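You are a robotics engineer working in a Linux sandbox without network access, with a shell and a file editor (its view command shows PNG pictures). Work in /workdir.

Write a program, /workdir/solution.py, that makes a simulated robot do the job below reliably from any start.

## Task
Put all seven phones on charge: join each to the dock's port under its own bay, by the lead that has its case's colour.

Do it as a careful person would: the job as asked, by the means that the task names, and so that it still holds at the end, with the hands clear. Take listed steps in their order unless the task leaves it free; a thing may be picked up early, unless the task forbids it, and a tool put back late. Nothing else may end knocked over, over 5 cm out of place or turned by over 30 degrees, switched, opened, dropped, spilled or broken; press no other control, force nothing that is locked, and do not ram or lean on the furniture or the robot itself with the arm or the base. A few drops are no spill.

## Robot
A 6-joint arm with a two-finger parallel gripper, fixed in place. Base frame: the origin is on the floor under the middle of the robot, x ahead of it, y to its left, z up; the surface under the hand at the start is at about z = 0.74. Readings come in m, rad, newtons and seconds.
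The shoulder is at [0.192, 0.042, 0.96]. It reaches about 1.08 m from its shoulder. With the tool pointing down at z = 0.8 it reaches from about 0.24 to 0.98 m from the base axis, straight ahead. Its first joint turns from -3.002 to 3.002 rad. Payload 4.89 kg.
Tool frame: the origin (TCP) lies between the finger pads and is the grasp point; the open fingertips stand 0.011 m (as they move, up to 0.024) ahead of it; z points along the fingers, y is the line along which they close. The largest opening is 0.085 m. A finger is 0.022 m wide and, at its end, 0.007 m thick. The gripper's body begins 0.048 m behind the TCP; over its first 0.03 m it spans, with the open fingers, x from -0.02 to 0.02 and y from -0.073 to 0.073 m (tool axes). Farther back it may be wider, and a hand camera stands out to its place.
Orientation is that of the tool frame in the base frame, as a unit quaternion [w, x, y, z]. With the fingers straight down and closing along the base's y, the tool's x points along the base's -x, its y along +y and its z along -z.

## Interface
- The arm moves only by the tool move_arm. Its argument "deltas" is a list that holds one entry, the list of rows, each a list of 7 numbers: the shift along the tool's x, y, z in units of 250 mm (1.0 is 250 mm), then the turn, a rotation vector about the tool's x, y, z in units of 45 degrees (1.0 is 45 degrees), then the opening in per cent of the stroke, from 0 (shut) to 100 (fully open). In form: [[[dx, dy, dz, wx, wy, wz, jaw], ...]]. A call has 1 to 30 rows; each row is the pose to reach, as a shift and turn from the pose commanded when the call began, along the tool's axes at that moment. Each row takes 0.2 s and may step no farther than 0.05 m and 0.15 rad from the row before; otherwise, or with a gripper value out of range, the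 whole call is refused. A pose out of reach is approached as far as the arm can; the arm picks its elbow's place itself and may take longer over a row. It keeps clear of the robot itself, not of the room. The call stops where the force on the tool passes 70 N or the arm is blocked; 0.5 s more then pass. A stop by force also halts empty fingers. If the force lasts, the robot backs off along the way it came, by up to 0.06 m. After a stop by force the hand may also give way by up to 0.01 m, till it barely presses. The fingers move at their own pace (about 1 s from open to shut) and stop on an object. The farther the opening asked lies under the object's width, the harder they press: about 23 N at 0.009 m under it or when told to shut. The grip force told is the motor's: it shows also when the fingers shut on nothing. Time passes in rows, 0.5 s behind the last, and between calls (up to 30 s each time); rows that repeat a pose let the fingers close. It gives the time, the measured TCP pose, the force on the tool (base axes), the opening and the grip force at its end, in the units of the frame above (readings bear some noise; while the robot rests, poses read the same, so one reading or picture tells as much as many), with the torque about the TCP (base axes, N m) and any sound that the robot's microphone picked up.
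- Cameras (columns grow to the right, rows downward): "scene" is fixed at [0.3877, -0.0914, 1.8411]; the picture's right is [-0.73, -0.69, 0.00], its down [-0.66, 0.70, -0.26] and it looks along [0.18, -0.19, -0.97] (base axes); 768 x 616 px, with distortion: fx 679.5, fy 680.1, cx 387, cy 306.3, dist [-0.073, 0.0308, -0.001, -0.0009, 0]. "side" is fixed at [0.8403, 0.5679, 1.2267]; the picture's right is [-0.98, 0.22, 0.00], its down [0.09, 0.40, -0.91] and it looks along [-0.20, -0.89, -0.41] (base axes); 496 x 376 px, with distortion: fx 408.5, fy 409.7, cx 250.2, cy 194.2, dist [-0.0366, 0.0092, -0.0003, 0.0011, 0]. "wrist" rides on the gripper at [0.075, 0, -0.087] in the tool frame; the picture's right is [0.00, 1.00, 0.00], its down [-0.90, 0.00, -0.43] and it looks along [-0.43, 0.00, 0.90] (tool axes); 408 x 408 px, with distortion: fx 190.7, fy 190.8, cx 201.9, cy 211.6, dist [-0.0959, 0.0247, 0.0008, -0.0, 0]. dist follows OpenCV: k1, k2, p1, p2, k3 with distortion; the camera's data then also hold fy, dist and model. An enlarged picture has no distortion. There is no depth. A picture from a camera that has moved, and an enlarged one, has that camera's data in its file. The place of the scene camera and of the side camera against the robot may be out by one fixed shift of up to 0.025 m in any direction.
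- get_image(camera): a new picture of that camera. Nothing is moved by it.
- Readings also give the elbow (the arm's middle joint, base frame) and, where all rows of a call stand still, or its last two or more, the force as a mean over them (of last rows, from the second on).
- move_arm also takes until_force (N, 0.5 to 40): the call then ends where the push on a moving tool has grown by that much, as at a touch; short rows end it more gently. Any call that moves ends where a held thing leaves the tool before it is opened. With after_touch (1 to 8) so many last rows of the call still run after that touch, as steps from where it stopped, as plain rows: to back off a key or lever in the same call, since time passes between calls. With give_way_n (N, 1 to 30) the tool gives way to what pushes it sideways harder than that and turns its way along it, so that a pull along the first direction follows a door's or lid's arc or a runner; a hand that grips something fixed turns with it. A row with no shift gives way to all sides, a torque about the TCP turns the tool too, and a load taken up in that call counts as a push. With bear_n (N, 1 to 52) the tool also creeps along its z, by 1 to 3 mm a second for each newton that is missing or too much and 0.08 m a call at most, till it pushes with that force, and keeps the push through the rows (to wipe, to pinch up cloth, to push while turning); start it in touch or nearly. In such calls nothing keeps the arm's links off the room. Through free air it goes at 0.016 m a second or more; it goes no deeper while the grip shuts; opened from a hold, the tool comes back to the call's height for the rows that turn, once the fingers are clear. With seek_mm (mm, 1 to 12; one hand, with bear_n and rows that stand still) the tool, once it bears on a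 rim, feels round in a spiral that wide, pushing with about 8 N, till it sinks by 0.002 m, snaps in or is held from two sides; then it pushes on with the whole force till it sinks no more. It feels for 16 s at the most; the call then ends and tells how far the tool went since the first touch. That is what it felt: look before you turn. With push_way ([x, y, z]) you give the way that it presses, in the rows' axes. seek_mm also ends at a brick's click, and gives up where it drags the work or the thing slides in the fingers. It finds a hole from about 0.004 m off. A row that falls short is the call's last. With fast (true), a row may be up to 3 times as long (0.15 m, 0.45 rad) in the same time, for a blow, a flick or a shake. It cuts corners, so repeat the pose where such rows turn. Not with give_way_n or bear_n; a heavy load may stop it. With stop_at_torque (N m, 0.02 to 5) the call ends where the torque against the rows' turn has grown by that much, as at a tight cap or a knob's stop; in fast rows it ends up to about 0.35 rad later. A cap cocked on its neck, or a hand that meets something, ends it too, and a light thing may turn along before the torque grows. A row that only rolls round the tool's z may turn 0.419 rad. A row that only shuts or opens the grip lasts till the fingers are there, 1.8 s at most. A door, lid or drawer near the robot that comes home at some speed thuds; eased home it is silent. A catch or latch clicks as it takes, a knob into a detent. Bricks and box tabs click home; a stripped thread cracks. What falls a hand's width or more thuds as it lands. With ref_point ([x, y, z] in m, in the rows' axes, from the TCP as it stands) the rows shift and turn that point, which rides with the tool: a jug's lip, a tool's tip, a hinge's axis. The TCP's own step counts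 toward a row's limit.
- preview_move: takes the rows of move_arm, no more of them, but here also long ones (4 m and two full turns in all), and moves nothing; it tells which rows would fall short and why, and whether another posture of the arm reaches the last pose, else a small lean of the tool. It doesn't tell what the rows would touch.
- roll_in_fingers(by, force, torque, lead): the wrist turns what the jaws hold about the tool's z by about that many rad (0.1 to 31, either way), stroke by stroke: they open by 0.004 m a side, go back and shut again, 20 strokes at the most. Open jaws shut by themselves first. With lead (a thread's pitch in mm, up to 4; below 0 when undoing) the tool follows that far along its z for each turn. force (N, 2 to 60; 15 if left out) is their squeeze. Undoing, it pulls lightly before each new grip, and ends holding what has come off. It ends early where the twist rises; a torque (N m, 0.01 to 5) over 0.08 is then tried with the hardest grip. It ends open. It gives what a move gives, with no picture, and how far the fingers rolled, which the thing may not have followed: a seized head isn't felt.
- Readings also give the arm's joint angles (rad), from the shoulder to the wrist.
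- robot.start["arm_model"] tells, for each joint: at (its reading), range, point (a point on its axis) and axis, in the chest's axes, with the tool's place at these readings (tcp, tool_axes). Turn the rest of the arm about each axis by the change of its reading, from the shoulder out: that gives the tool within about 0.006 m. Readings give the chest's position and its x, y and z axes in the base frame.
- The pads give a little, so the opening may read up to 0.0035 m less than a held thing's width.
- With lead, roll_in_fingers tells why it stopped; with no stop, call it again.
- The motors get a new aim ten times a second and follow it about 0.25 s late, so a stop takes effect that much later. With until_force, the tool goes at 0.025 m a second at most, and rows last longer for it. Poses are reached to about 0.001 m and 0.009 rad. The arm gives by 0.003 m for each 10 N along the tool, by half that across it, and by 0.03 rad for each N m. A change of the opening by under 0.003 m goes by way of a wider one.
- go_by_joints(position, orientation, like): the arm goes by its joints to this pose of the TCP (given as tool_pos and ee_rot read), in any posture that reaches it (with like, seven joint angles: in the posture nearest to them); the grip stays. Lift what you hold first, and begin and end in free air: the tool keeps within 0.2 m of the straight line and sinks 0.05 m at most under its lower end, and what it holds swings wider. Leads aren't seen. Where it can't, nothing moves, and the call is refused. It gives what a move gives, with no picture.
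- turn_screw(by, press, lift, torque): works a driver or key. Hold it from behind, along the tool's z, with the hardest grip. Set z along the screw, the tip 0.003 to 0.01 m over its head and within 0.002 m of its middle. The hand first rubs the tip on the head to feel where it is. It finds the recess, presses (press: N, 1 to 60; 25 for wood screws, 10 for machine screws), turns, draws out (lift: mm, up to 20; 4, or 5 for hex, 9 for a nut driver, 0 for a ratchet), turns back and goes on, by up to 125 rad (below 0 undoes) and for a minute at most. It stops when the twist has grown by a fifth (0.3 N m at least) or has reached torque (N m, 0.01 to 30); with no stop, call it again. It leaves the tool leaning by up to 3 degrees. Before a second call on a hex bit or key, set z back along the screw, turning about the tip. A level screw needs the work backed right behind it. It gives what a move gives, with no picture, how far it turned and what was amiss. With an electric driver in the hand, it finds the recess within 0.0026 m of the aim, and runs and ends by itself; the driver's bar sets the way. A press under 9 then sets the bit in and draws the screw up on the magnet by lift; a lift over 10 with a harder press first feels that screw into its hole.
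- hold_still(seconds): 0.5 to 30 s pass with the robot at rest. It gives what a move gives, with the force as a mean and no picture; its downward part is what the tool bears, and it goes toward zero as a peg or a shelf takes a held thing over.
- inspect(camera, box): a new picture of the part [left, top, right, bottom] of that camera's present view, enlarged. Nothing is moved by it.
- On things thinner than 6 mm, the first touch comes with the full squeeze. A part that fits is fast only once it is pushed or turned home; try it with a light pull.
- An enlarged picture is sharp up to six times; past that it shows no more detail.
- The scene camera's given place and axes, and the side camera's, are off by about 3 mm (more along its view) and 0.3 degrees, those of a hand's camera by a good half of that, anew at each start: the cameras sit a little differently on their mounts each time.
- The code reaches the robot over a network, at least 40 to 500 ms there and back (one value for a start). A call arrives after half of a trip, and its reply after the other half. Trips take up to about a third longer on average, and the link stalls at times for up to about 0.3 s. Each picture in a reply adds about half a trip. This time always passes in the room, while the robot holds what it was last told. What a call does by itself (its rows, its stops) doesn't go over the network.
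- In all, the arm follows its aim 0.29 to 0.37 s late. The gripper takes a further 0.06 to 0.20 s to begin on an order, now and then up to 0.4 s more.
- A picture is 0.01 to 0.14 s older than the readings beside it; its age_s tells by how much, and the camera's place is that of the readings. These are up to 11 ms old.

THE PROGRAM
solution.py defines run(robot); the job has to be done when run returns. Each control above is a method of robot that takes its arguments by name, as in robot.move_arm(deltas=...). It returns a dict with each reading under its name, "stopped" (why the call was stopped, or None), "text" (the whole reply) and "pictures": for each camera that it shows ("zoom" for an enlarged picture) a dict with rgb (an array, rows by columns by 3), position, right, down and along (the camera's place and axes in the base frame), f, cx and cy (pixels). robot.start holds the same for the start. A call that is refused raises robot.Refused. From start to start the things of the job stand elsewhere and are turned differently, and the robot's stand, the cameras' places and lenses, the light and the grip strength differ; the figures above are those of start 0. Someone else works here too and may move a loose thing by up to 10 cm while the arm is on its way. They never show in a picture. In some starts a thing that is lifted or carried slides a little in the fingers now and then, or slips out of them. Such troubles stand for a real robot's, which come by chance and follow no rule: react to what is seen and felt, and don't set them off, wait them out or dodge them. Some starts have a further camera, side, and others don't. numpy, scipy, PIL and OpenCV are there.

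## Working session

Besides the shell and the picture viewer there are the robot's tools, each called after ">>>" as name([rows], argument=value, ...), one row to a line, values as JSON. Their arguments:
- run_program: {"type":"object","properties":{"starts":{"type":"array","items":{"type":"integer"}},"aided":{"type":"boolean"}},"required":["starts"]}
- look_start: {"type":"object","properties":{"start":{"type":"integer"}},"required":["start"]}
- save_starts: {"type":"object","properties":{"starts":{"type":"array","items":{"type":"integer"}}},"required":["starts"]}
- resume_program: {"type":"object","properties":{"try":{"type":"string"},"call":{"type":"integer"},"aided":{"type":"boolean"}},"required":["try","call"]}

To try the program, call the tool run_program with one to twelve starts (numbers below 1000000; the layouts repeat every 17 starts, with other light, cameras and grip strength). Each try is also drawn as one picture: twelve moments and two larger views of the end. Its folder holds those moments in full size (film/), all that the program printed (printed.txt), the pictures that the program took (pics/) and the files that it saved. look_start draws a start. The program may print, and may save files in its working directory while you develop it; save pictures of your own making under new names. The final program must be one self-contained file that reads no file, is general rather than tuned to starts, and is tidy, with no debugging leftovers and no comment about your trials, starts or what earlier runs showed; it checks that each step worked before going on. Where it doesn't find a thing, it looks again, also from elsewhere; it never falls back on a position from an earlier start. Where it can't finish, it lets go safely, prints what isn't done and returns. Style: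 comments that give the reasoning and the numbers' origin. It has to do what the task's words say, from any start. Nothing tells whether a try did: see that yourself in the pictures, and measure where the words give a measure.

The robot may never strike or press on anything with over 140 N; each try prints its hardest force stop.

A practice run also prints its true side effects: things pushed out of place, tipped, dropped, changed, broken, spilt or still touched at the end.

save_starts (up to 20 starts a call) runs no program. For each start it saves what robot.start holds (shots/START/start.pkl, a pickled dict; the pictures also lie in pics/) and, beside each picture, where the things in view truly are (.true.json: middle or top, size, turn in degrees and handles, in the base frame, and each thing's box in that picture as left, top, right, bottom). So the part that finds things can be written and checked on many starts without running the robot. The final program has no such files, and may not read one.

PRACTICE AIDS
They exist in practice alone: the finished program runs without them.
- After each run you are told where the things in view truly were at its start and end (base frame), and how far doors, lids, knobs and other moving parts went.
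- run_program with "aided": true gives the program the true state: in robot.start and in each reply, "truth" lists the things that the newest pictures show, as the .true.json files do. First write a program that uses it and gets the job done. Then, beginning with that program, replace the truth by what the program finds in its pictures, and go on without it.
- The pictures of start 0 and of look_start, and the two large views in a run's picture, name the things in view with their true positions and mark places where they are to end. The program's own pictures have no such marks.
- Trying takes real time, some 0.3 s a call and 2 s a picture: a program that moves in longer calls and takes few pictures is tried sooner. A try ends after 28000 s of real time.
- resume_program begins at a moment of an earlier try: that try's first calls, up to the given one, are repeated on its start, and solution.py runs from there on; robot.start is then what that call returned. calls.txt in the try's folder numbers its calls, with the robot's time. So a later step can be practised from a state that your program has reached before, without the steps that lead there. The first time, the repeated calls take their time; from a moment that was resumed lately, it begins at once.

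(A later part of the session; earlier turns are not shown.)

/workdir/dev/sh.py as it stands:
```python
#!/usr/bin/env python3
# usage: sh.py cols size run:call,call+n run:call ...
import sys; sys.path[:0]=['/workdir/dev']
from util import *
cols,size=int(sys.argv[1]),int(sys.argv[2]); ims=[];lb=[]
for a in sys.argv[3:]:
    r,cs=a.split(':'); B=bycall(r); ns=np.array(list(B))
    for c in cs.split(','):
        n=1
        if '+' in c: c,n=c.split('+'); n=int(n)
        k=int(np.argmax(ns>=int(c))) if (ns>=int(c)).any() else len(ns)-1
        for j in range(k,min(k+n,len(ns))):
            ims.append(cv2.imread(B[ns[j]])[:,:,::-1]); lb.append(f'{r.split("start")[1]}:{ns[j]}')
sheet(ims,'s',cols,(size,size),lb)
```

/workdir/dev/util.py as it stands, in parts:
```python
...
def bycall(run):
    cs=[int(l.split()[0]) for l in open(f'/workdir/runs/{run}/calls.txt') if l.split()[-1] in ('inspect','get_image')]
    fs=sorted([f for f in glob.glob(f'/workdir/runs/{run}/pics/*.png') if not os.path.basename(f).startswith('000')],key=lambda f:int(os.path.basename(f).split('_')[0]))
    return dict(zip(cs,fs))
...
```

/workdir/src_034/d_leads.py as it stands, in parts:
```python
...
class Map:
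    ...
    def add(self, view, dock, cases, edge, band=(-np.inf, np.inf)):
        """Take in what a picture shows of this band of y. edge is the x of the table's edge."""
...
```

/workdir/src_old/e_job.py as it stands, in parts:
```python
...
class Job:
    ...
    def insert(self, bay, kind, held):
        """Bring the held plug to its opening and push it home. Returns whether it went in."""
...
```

View /workdir/runs/034_start274/film.png

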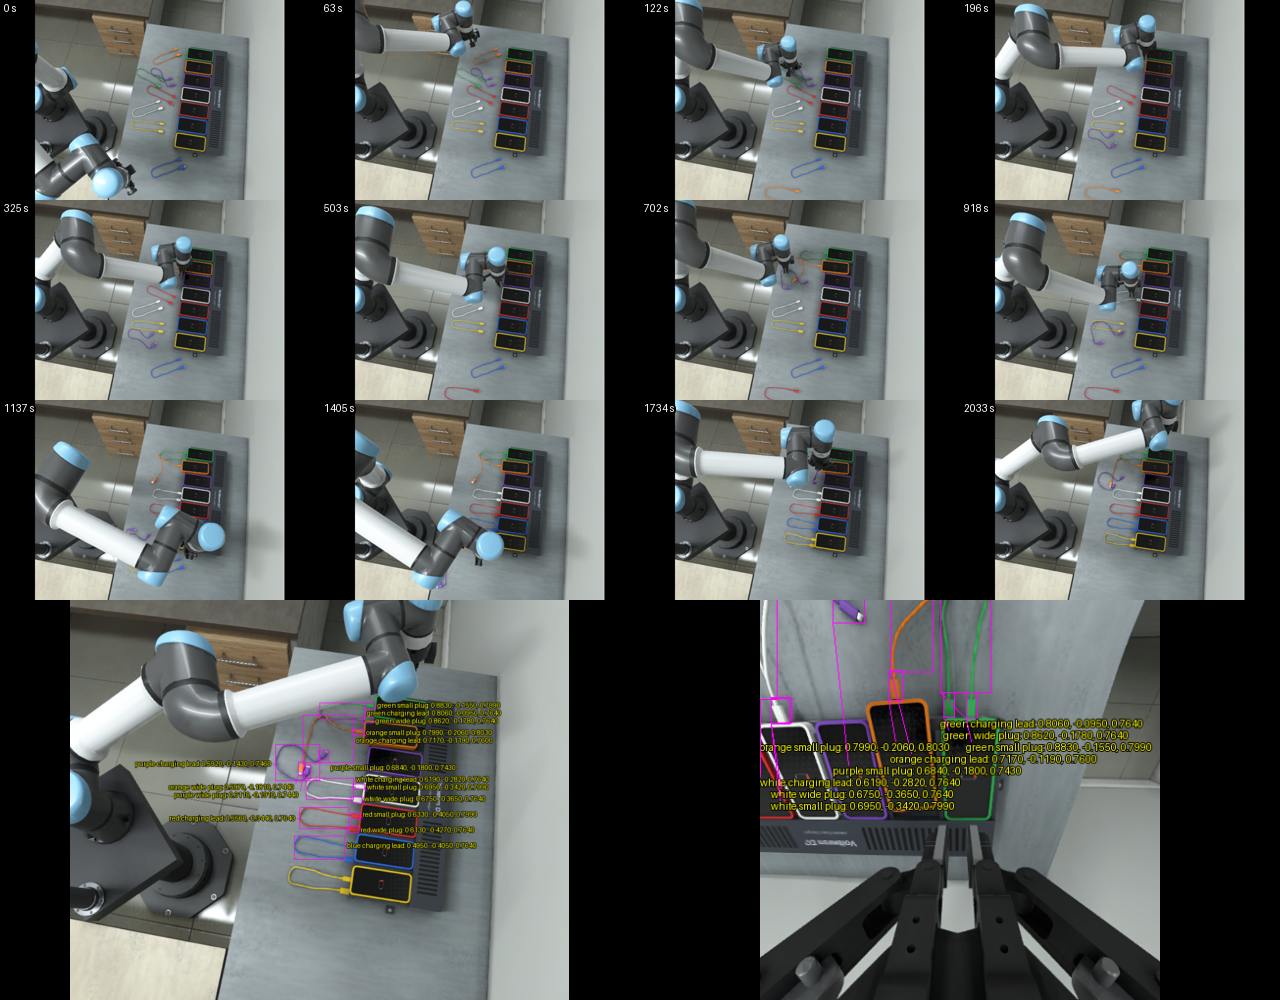

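```bash
cd /workdir; ls runs/034_start274 | head; head -5 runs/034_start274/calls.txt; ls runs/034_start274/pics | head -5; cat dev/util.py; python3 - <<'EOF'
import sys; sys.path.insert(0,'/workdir/dev')
from util import *
for r in ('034_start274','034_start275'):
    B=bycall(r); o=[]
    for c,f in B.items():
        p=json.load(open(f[:-4]+'.json'))
        if p['position'][2]>1.07: o.append(c)
    print(r,len(B),o)
EOF
```

```text
calls.txt
film
film.png
pics
printed.txt
solution.py
1 6.4 s move_arm
2 6.7 s get_image
3 10.9 s move_arm
4 11.1 s get_image
5 13.3 s move_arm
000_scene.json
000_scene.png
000_side.json
000_side.png
000_wrist.json
import numpy as np, cv2, pickle, json
def load_start(i): return pickle.load(open(f'/workdir/shots/{i}/start.pkl','rb'))
def axes(p): return np.array([p['right'],p['down'],p['along']],float)
def project(p,P):
    P=np.asarray(P,float); q=(P-np.array(p['position']))@axes(p).T
    x=q[...,0]/q[...,2]; y=q[...,1]/q[...,2]
    d=p.get('dist')
    if d is not None:
        k1,k2,p1,p2,k3=d; r2=x*x+y*y; s=1+k1*r2+k2*r2*r2+k3*r2**3
        x,y=x*s+2*p1*x*y+p2*(r2+2*x*x), y*s+p1*(r2+2*y*y)+2*p2*x*y
    return np.stack([p['f']*x+p['cx'],p.get('fy',p['f'])*y+p['cy']],-1)
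def ray(p,uv):
    uv=np.asarray(uv,float).reshape(-1,1,2)
    K=np.array([[p['f'],0,p['cx']],[0,p.get('fy',p['f']),p['cy']],[0,0,1]])
    d=p.get('dist'); d=np.zeros(5) if d is None else np.array(d,float)
    n=cv2.undistortPoints(uv,K,d).reshape(-1,2)
    return np.c_[n,np.ones(len(n))]@axes(p)
def onz(p,uv,z):
    r=ray(p,uv); c=np.array(p['position']); return c+r*((z-c[2])/r[:,2])[:,None]
def tri(obs):
    A=np.zeros((3,3));b=np.zeros(3)
    for p,uv in obs:
        r=ray(p,uv)[0]; r/=np.linalg.norm(r); M=np.eye(3)-np.outer(r,r); A+=M; b+=M@np.array(p['position'])
    return np.linalg.solve(A,b)
import glob,os
def pic(run,name):
    fs=glob.glob(f'/workdir/runs/{run}*/**/{name}.pkl',recursive=True)
    o=pickle.load(open(fs[0],'rb')); p=list(o['pictures'].values())[0]; p['o']=o; return p
def sheet(ims,fn,cols=3,size=None,labels=None):
    ims=[cv2.resize(i,size,interpolation=cv2.INTER_CUBIC) if size else i.copy() for i in ims]
    H=max(i.shape[0] for i in ims); W=max(i.shape[1] for i in ims)
    rows=-(-len(ims)//cols); S=np.zeros((rows*H,cols*W,3),np.uint8)
    for k,i in enumerate(ims):
        i=np.ascontiguousarray(i if i.ndim==3 else np.dstack([i]*3))
        if labels: cv2.putText(i,str(labels[k]),(4,16),0,0.55,(255,255,0),1)
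        S[k//cols*H:k//cols*H+i.shape[0],k%cols*W:k%cols*W+i.shape[1]]=i
    cv2.imwrite('/workdir/v/'+fn+'.png',S[:,:,::-1])
def pics(run,kinds=('wrist','zoom')):
    out=[]
    for f in sorted(glob.glob(f'/workdir/runs/{run}/pics/*.png'),key=lambda f:int(os.path.basename(f).split('_')[0])):
        if os.path.basename(f)[:-4].split('_')[1] in kinds:
            p=json.load(open(f[:-4]+'.json')); p['rgb']=cv2.imread(f)[:,:,::-1].copy(); p['name']=os.path.basename(f)[:-4]; out.append(p)
    return out
def bycall(run):
    cs=[int(l.split()[0]) for l in open(f'/workdir/runs/{run}/calls.txt') if l.split()[-1] in ('inspect','get_image')]
    fs=sorted([f for f in glob.glob(f'/workdir/runs/{run}/pics/*.png') if not os.path.basename(f).startswith('000')],key=lambda f:int(os.path.basename(f).split('_')[0]))
    return dict(zip(cs,fs))
def getpic(f):
    p=json.load(open(f[:-4]+'.json')); p['rgb']=cv2.imread(f)[:,:,::-1].copy(); return p
034_start274 179 [2, 4, 6, 20, 22, 24, 26, 39, 41, 53, 55, 67, 69, 104, 106, 150, 152, 164, 166, 178, 213, 215, 217, 219, 225, 227, 229, 231, 243, 255, 267, 279, 291, 303, 305, 317, 347, 349, 351, 353, 355, 357, 362, 374, 376, 388, 390, 414, 416, 421, 430, 432, 434, 436, 444, 446, 448, 450, 462, 464, 466, 478, 480, 516, 518, 565, 567, 569, 571, 584, 586, 598, 610, 622, 634, 646, 662, 664, 666, 668, 680, 692, 704, 716, 729, 742]
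034_start275 318 [2, 4, 6, 20, 22, 24, 26, 38, 52, 54, 66, 100, 102, 136, 138, 153, 155, 189, 224, 226, 239, 241, 243, 245, 253, 266, 268, 270, 275, 287, 289, 291, 299, 301, 303, 305, 317, 319, 321, 327, 339, 347, 349, 351, 353, 360, 362, 364, 366, 375, 377, 379, 381, 389, 391, 393, 395, 409, 411, 424, 426, 462, 464, 502, 504, 506, 508, 521, 523, 535, 585, 587, 589, 591, 593, 605, 652, 654, 656, 658, 670, 720, 722, 724, 726, 738, 785, 787, 789, 791, 793, 805, 818, 831, 845, 847, 849, 854, 866, 875, 877, 879, 881, 897, 899, 901, 903, 915, 927, 936, 938, 940, 942, 956, 958, 960, 967, 980, 982, 984, 990, 1049, 1051, 1053, 1055, 1067, 1069, 1071, 1078, 1091, 1093, 1095, 1102, 1115, 1117, 1119, 1126, 1139, 1141, 1143, 1149, 1207, 1209, 1211, 1213, 1225, 1227, 1229, 1236, 1249, 1251, 1253, 1259, 1272, 1274, 1276, 1280, 1282, 1284, 1286, 1299, 1312, 1314, 1316, 1322, 1335]
```

```bash
cd /workdir && python3 dev/sh.py 6 320 034_start274:22,24,39,41,53,55,67,69,150,152,164,166,178,215,227,243,255,267,279,291,303,305,317,349
```

```text
(no output)
```

View /workdir/v/s.png

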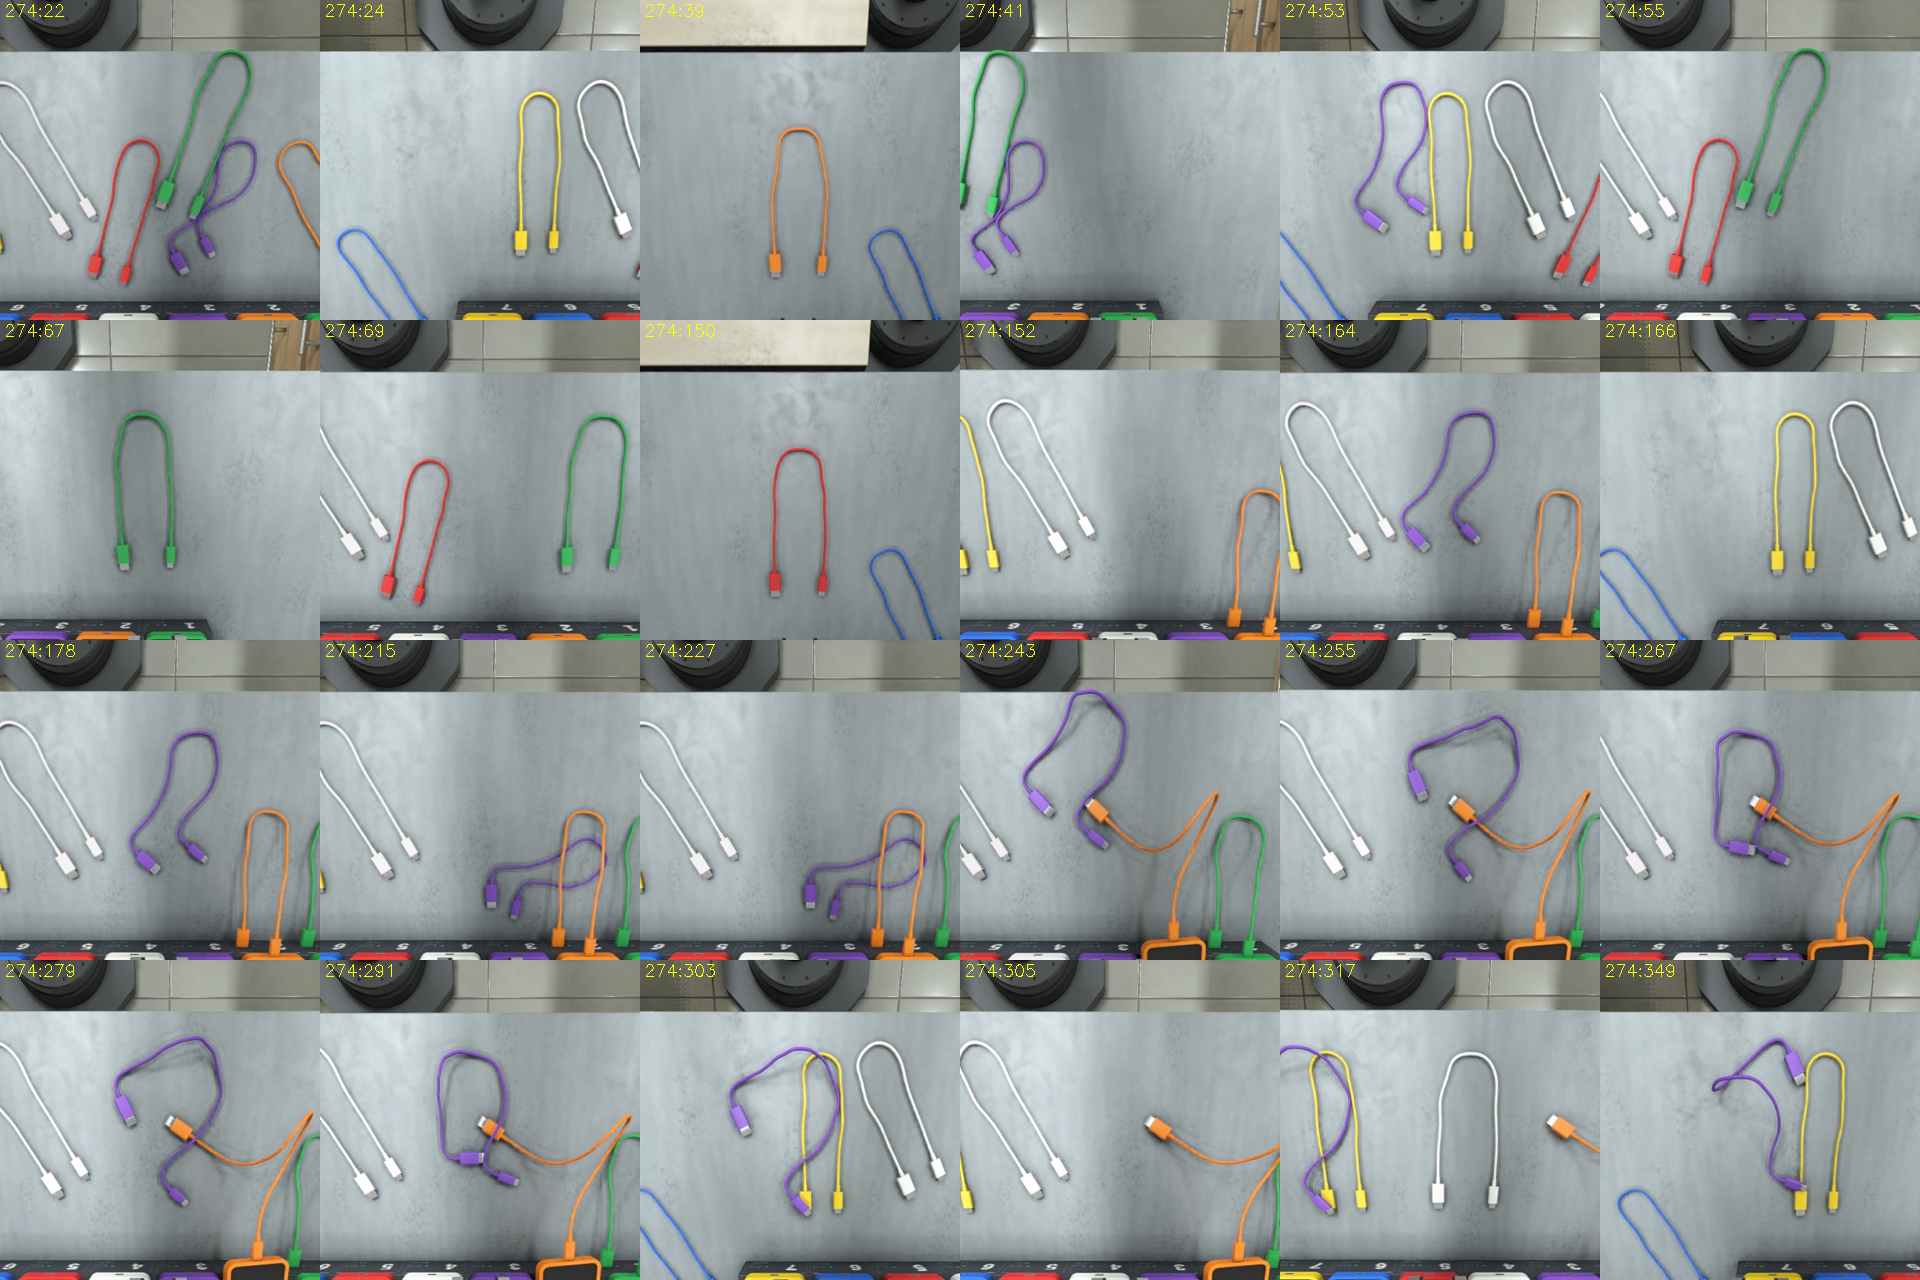

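```bash
cd /workdir && python3 dev/sh.py 6 320 034_start274:179+9,219+3 && cp v/s.png v/a.png && sed -n '178,243p' runs/034_start274/calls.txt | awk '{printf "%s:%s%s ", $1, $2, substr($4,1,1)}'; python3 dev/sh.py 6 320 034_start275:22,24,38,52,136,138,153,155,189,224,226,239,241,253,266,268,275,287,301,317,327,339,349,362
```

```text
178:499.1i 179:502.5m 180:502.8i 181:505.4m 182:510.6m 183:512.6m 184:517.9m 185:523.3m 186:525.3m 187:526.8m 188:528.7m 189:529.0i 190:532.0m 191:532.3i 192:534.8m 193:540.1m 194:541.4m 195:544.0m 196:546.3m 197:548.5m 198:550.0m 199:552.5m 200:552.7i 201:555.0m 202:555.3i 203:557.4m 204:562.0m 205:564.1m 206:567.5m 207:571.4m 208:573.0m 209:574.5m 210:577.0m 211:577.2i 212:580.8m 213:581.0i 214:584.2m 215:584.4i 216:587.6m 217:587.9i 218:591.1m 219:591.3i 220:598.6m 221:598.9i 222:600.8m 223:602.2m 224:606.0m 225:606.3i 226:609.5m 227:609.8i 228:613.0m 229:613.2i 230:616.5m 231:616.7i 232:623.9m 233:624.1i 234:626.2m 235:631.6m 236:633.4m 237:638.5m 238:641.6m 239:648.0m 240:649.9m 241:651.3m 242:655.2m 243:655.5i 
```

View /workdir/v/a.png

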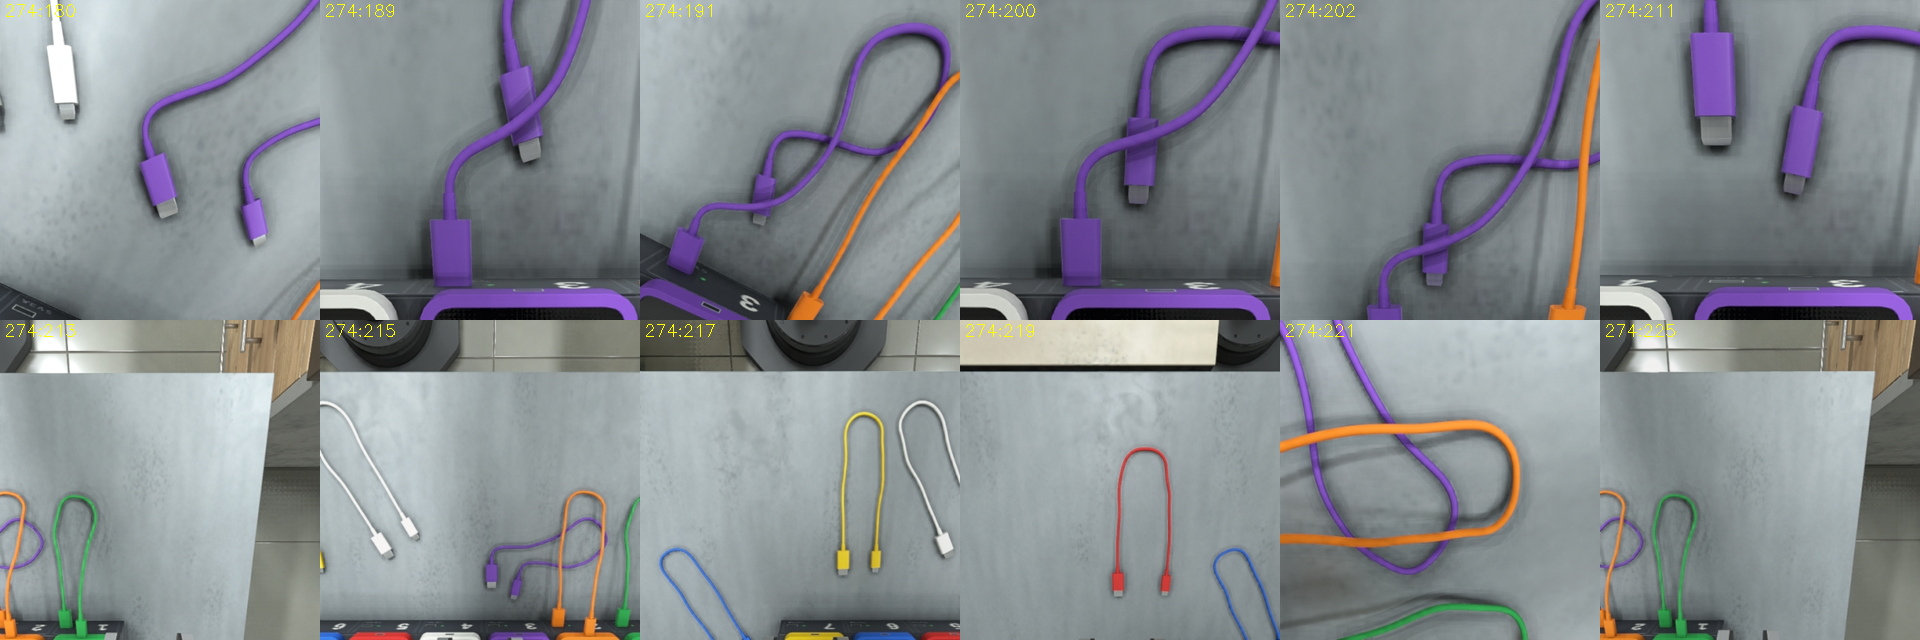

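View /workdir/v/s.png

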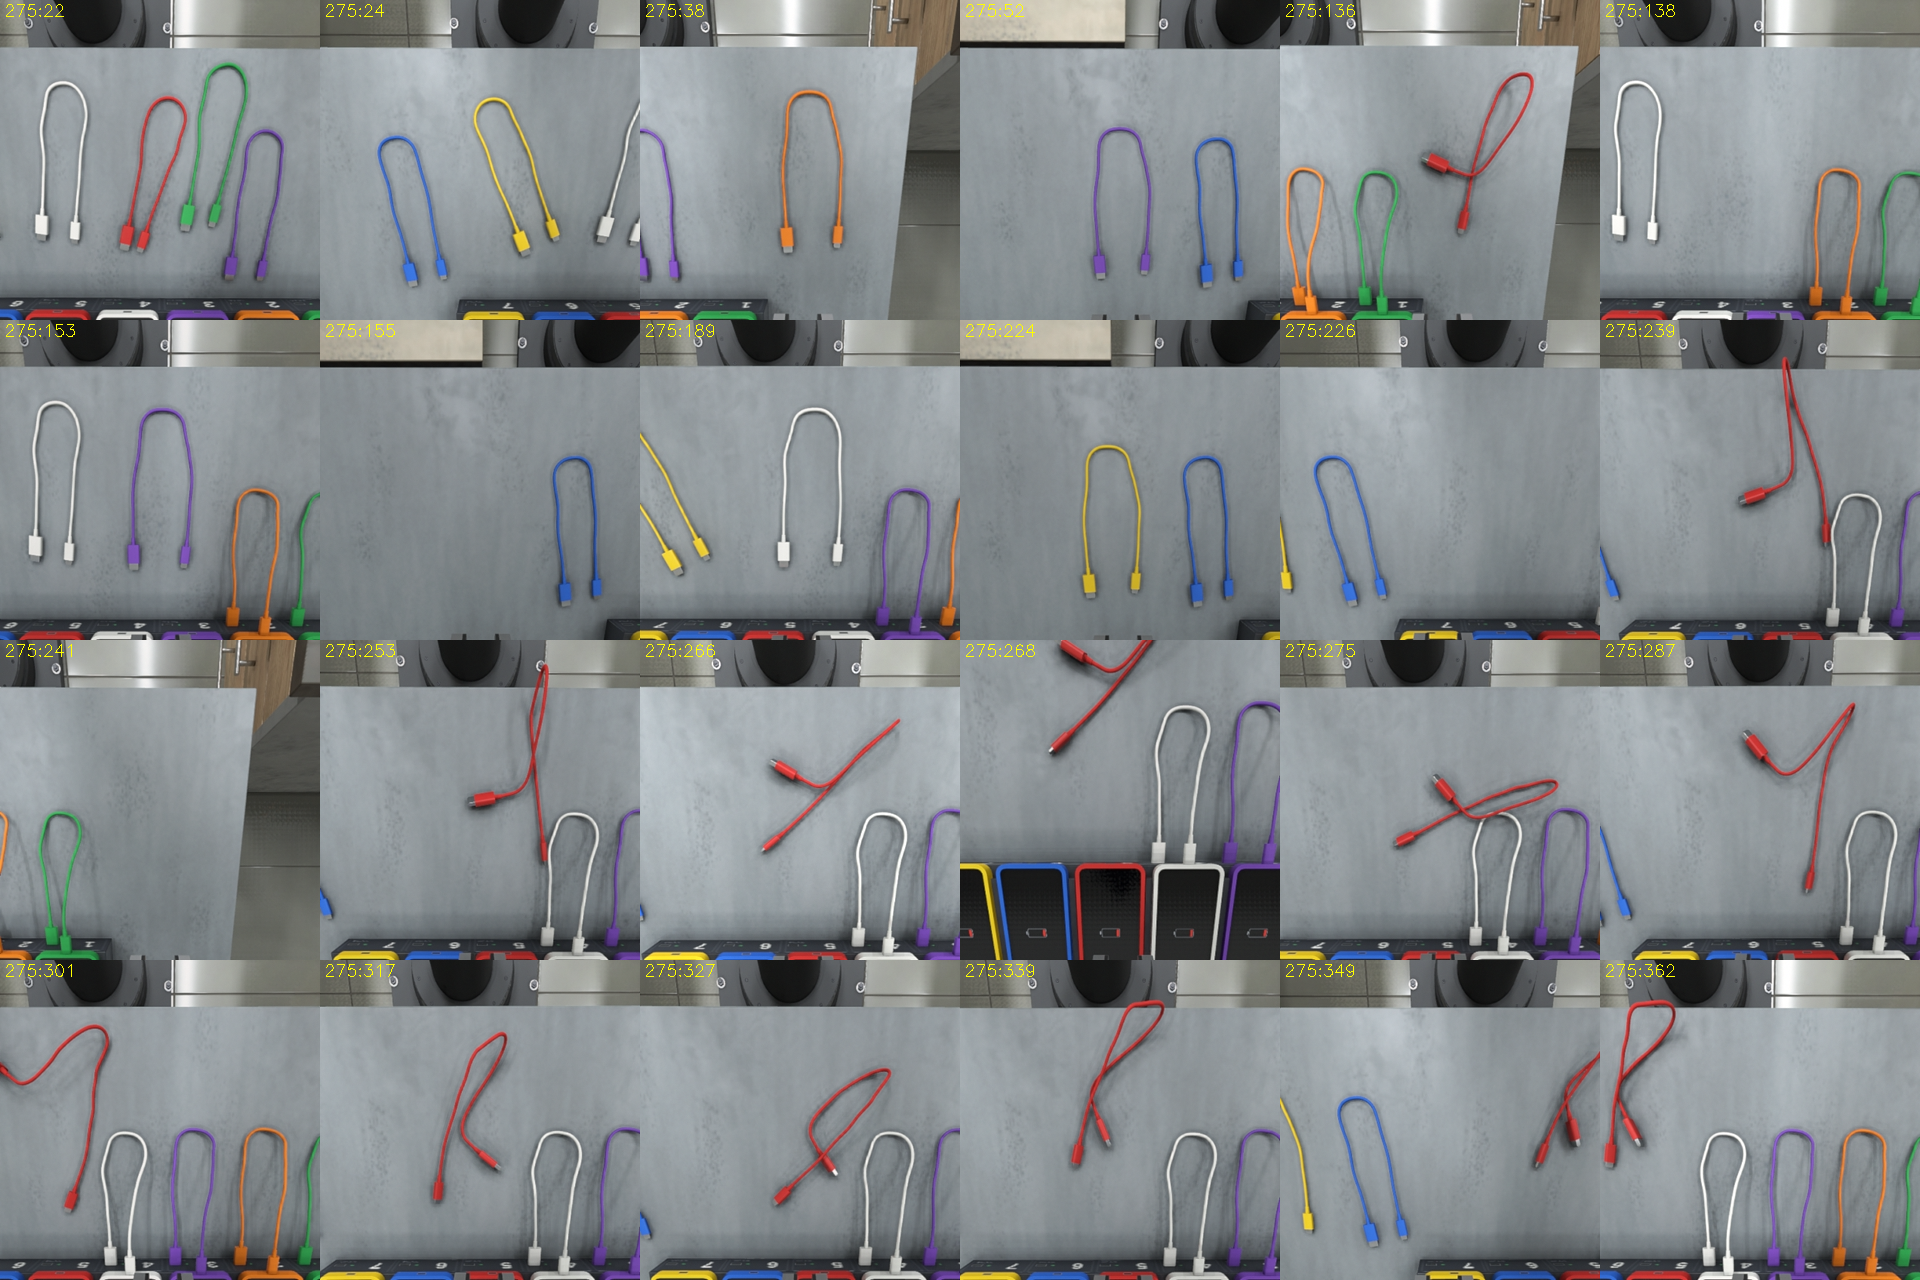

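```bash
cd /workdir && python3 dev/sh.py 6 320 034_start275:54+18 ; sed -n '120,138p' runs/034_start275/calls.txt | awk '{printf "%s:%s%s ", $1, $2, substr($4,1,1)}'
```

```text
120:319.7m 121:321.7m 122:323.1m 123:324.9m 124:325.1i 125:329.8m 126:330.0i 127:331.9m 128:337.2m 129:339.1m 130:344.3m 131:350.3m 132:356.5m 133:362.7m 134:364.1m 135:368.2m 136:368.4i 137:371.3m 138:371.6i 
```

View /workdir/v/s.png

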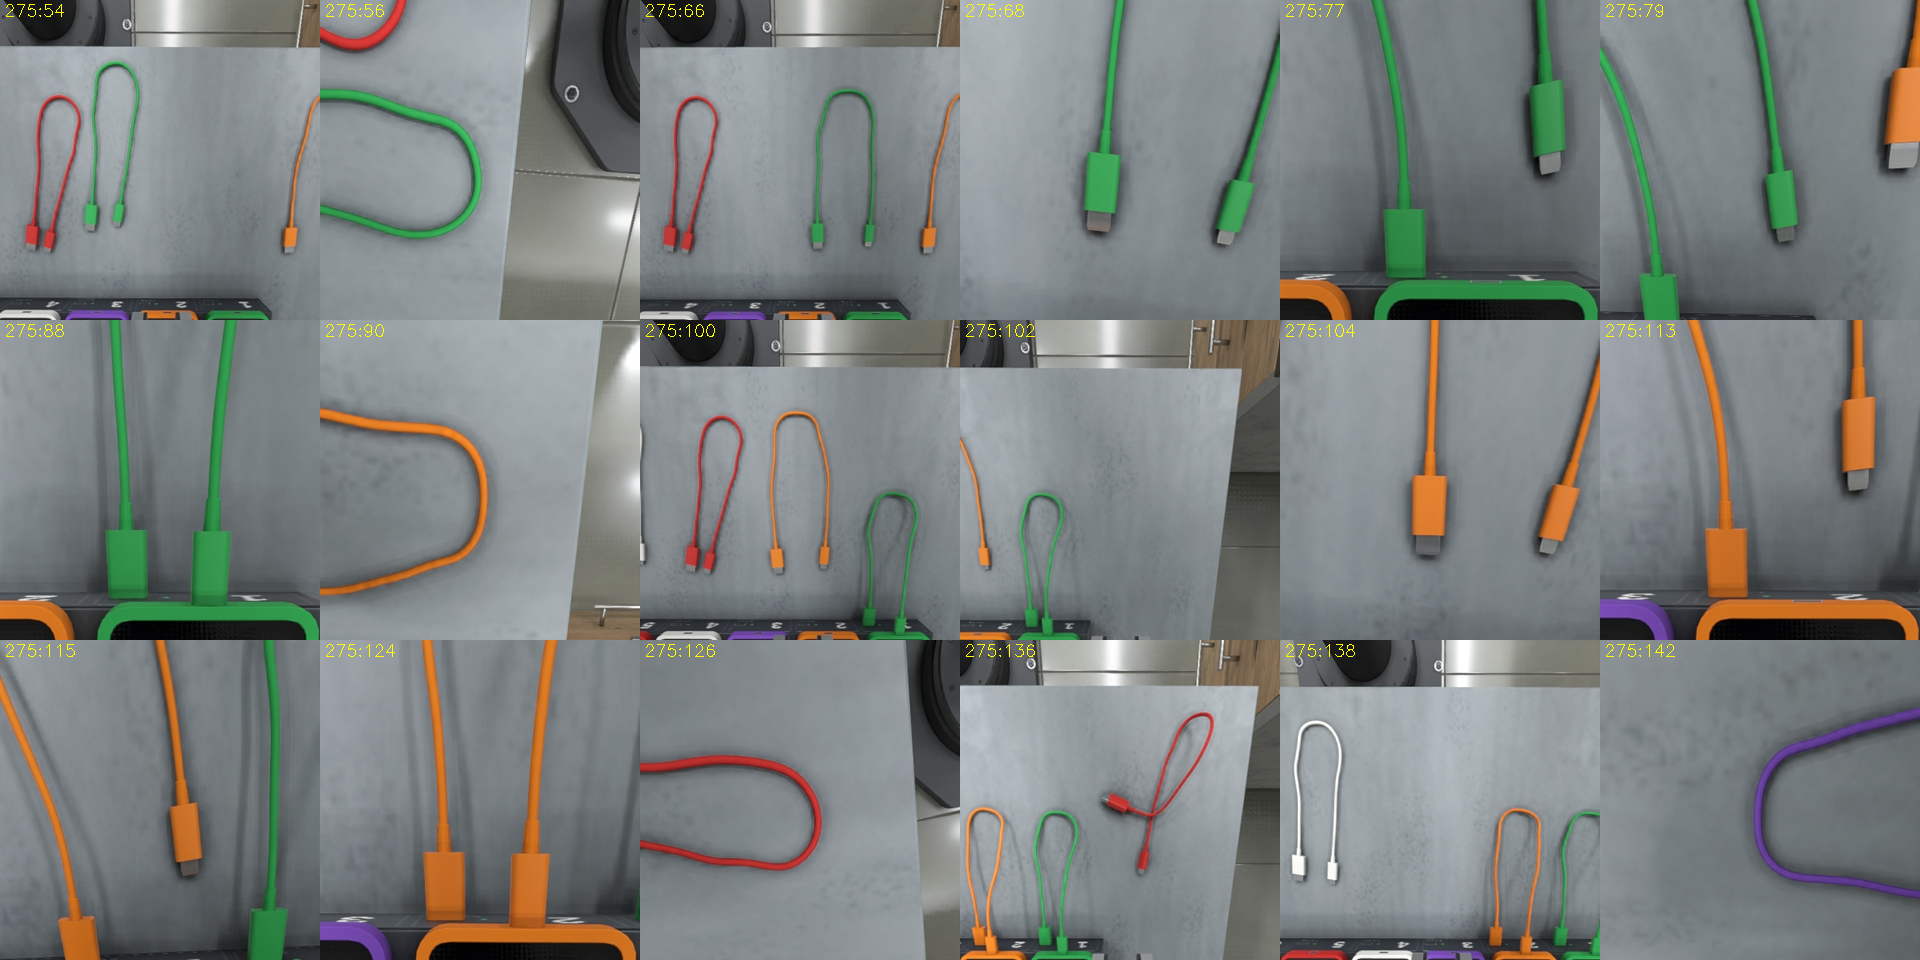

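```bash
cd /workdir && cat > dev/kinks.py <<'EOF'
import re,glob,sys,collections
stat=collections.defaultdict(lambda:[0,0]); ex=[]
for pat in sys.argv[1:]:
  for f in sorted(glob.glob(f'/workdir/runs/{pat}_*/log.txt')):
    L=open(f).read().split('\n'); bad=set()
    for k,l in enumerate(L):
        m=re.match(r'\[(\d+)\] RELAY (\d) for (\d) from \[ *(\S+) +(\S+) *\] to (\S+) under (\[.*\])',l)
        if not m: continue
        b,bay,y0,y1=int(m[2]),int(m[3]),float(m[5]),float(m[6])
        laid=None; pinched=False
        for x in L[k+1:k+12]:
            if 'RELAY' in x or 'PLUG' in x: break
            if ' pinch ' in x and 0.001<float(x.split()[-1])<0.005: pinched=True
            if ' laid ' in x: laid=[float(v) for v in re.findall(r'-?\d+\.?\d*',x[x.index('laid'):])]
        if not pinched or b in bad: continue
        cross=bay>0 and (y0>300)!=(y1>300)
        kink=laid is None or max(abs(laid[2]),abs(laid[5]))>22
        if int(f.split('start')[1].split('/')[0])%17==2 and b==2: continue
        stat[cross][0]+=1; stat[cross][1]+=kink
        if kink: bad.add(b); ex.append((f.split('/')[3],m[1],b,cross,m[7],laid and (laid[2],laid[5])))
print(dict(stat))
for e in ex: print(e)
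EOF
python3 dev/kinks.py 016 017 018 022 023 032 033
```

```text
{False: [773, 21], True: [105, 1]}
('016_start10', '226', 5, False, '[]', (-24.0, -7.0))
('016_start8', '173', 3, False, '[]', (-12.0, 152.0))
('017_start13', '182', 6, False, '[]', (-28.0, -21.0))
('017_start21', '40', 2, False, '[]', (5.0, 27.0))
('018_start38', '40', 2, False, '[]', (0.0, 27.0))
('018_start44', '272', 5, False, '[]', (-23.0, -6.0))
('018_start47', '180', 6, False, '[]', (-25.0, -26.0))
('018_start48', '160', 2, False, '[]', (-24.0, -7.0))
('022_start217', '180', 6, False, '[]', (-32.0, -22.0))
('022_start218', '112', 4, False, '[]', (5.0, 26.0))
('023_start259', '40', 2, False, '[]', (5.0, 24.0))
('023_start267', '127', 4, True, '[]', (-1.0, -60.0))
('023_start269', '126', 4, False, '[]', (-27.0, -1.0))
('032_start256', '249', 2, False, '[]', (10.0, 23.0))
('032_start256', '700', 1, False, '[]', (99.0, -98.0))
('032_start258', '510', 5, False, '[]', (12.0, -143.0))
('032_start259', '40', 2, False, '[]', (-5.0, 25.0))
('032_start260', '164', 2, False, '[]', (-27.0, -6.0))
('032_start267', '399', 2, False, '[]', (47.0, 12.0))
('033_start269', '320', 4, False, '[]', (0.0, 24.0))
('033_start271', '53', 0, False, '[]', (-49.0, 7.0))
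('033_start271', '198', 3, False, '[]', (35.0, 7.0))
```

```bash
cd /workdir && ls && wc -l src/*.py solution.py && cat build.sh
```

```text
__pycache__
build.sh
dev
final_034.py
pics
runs
shots
solution.py
src
src_018
src_021
src_022
src_023
src_034
src_old
start0
v
   180 src/a_base.py
   208 src/b_arm.py
    90 src/c_dock.py
   346 src/d_leads.py
   728 src/e_job.py
     9 src/y_debug.py
     1 src/z_stress.py
  1508 solution.py
  3070 total
#!/bin/bash
cd /workdir
if [ "$1" = final ]; then cat src/*.py | grep -v '#DBG' > solution.py; else cat src/*.py > solution.py; fi
python3 -m py_compile solution.py && wc -l solution.py
```

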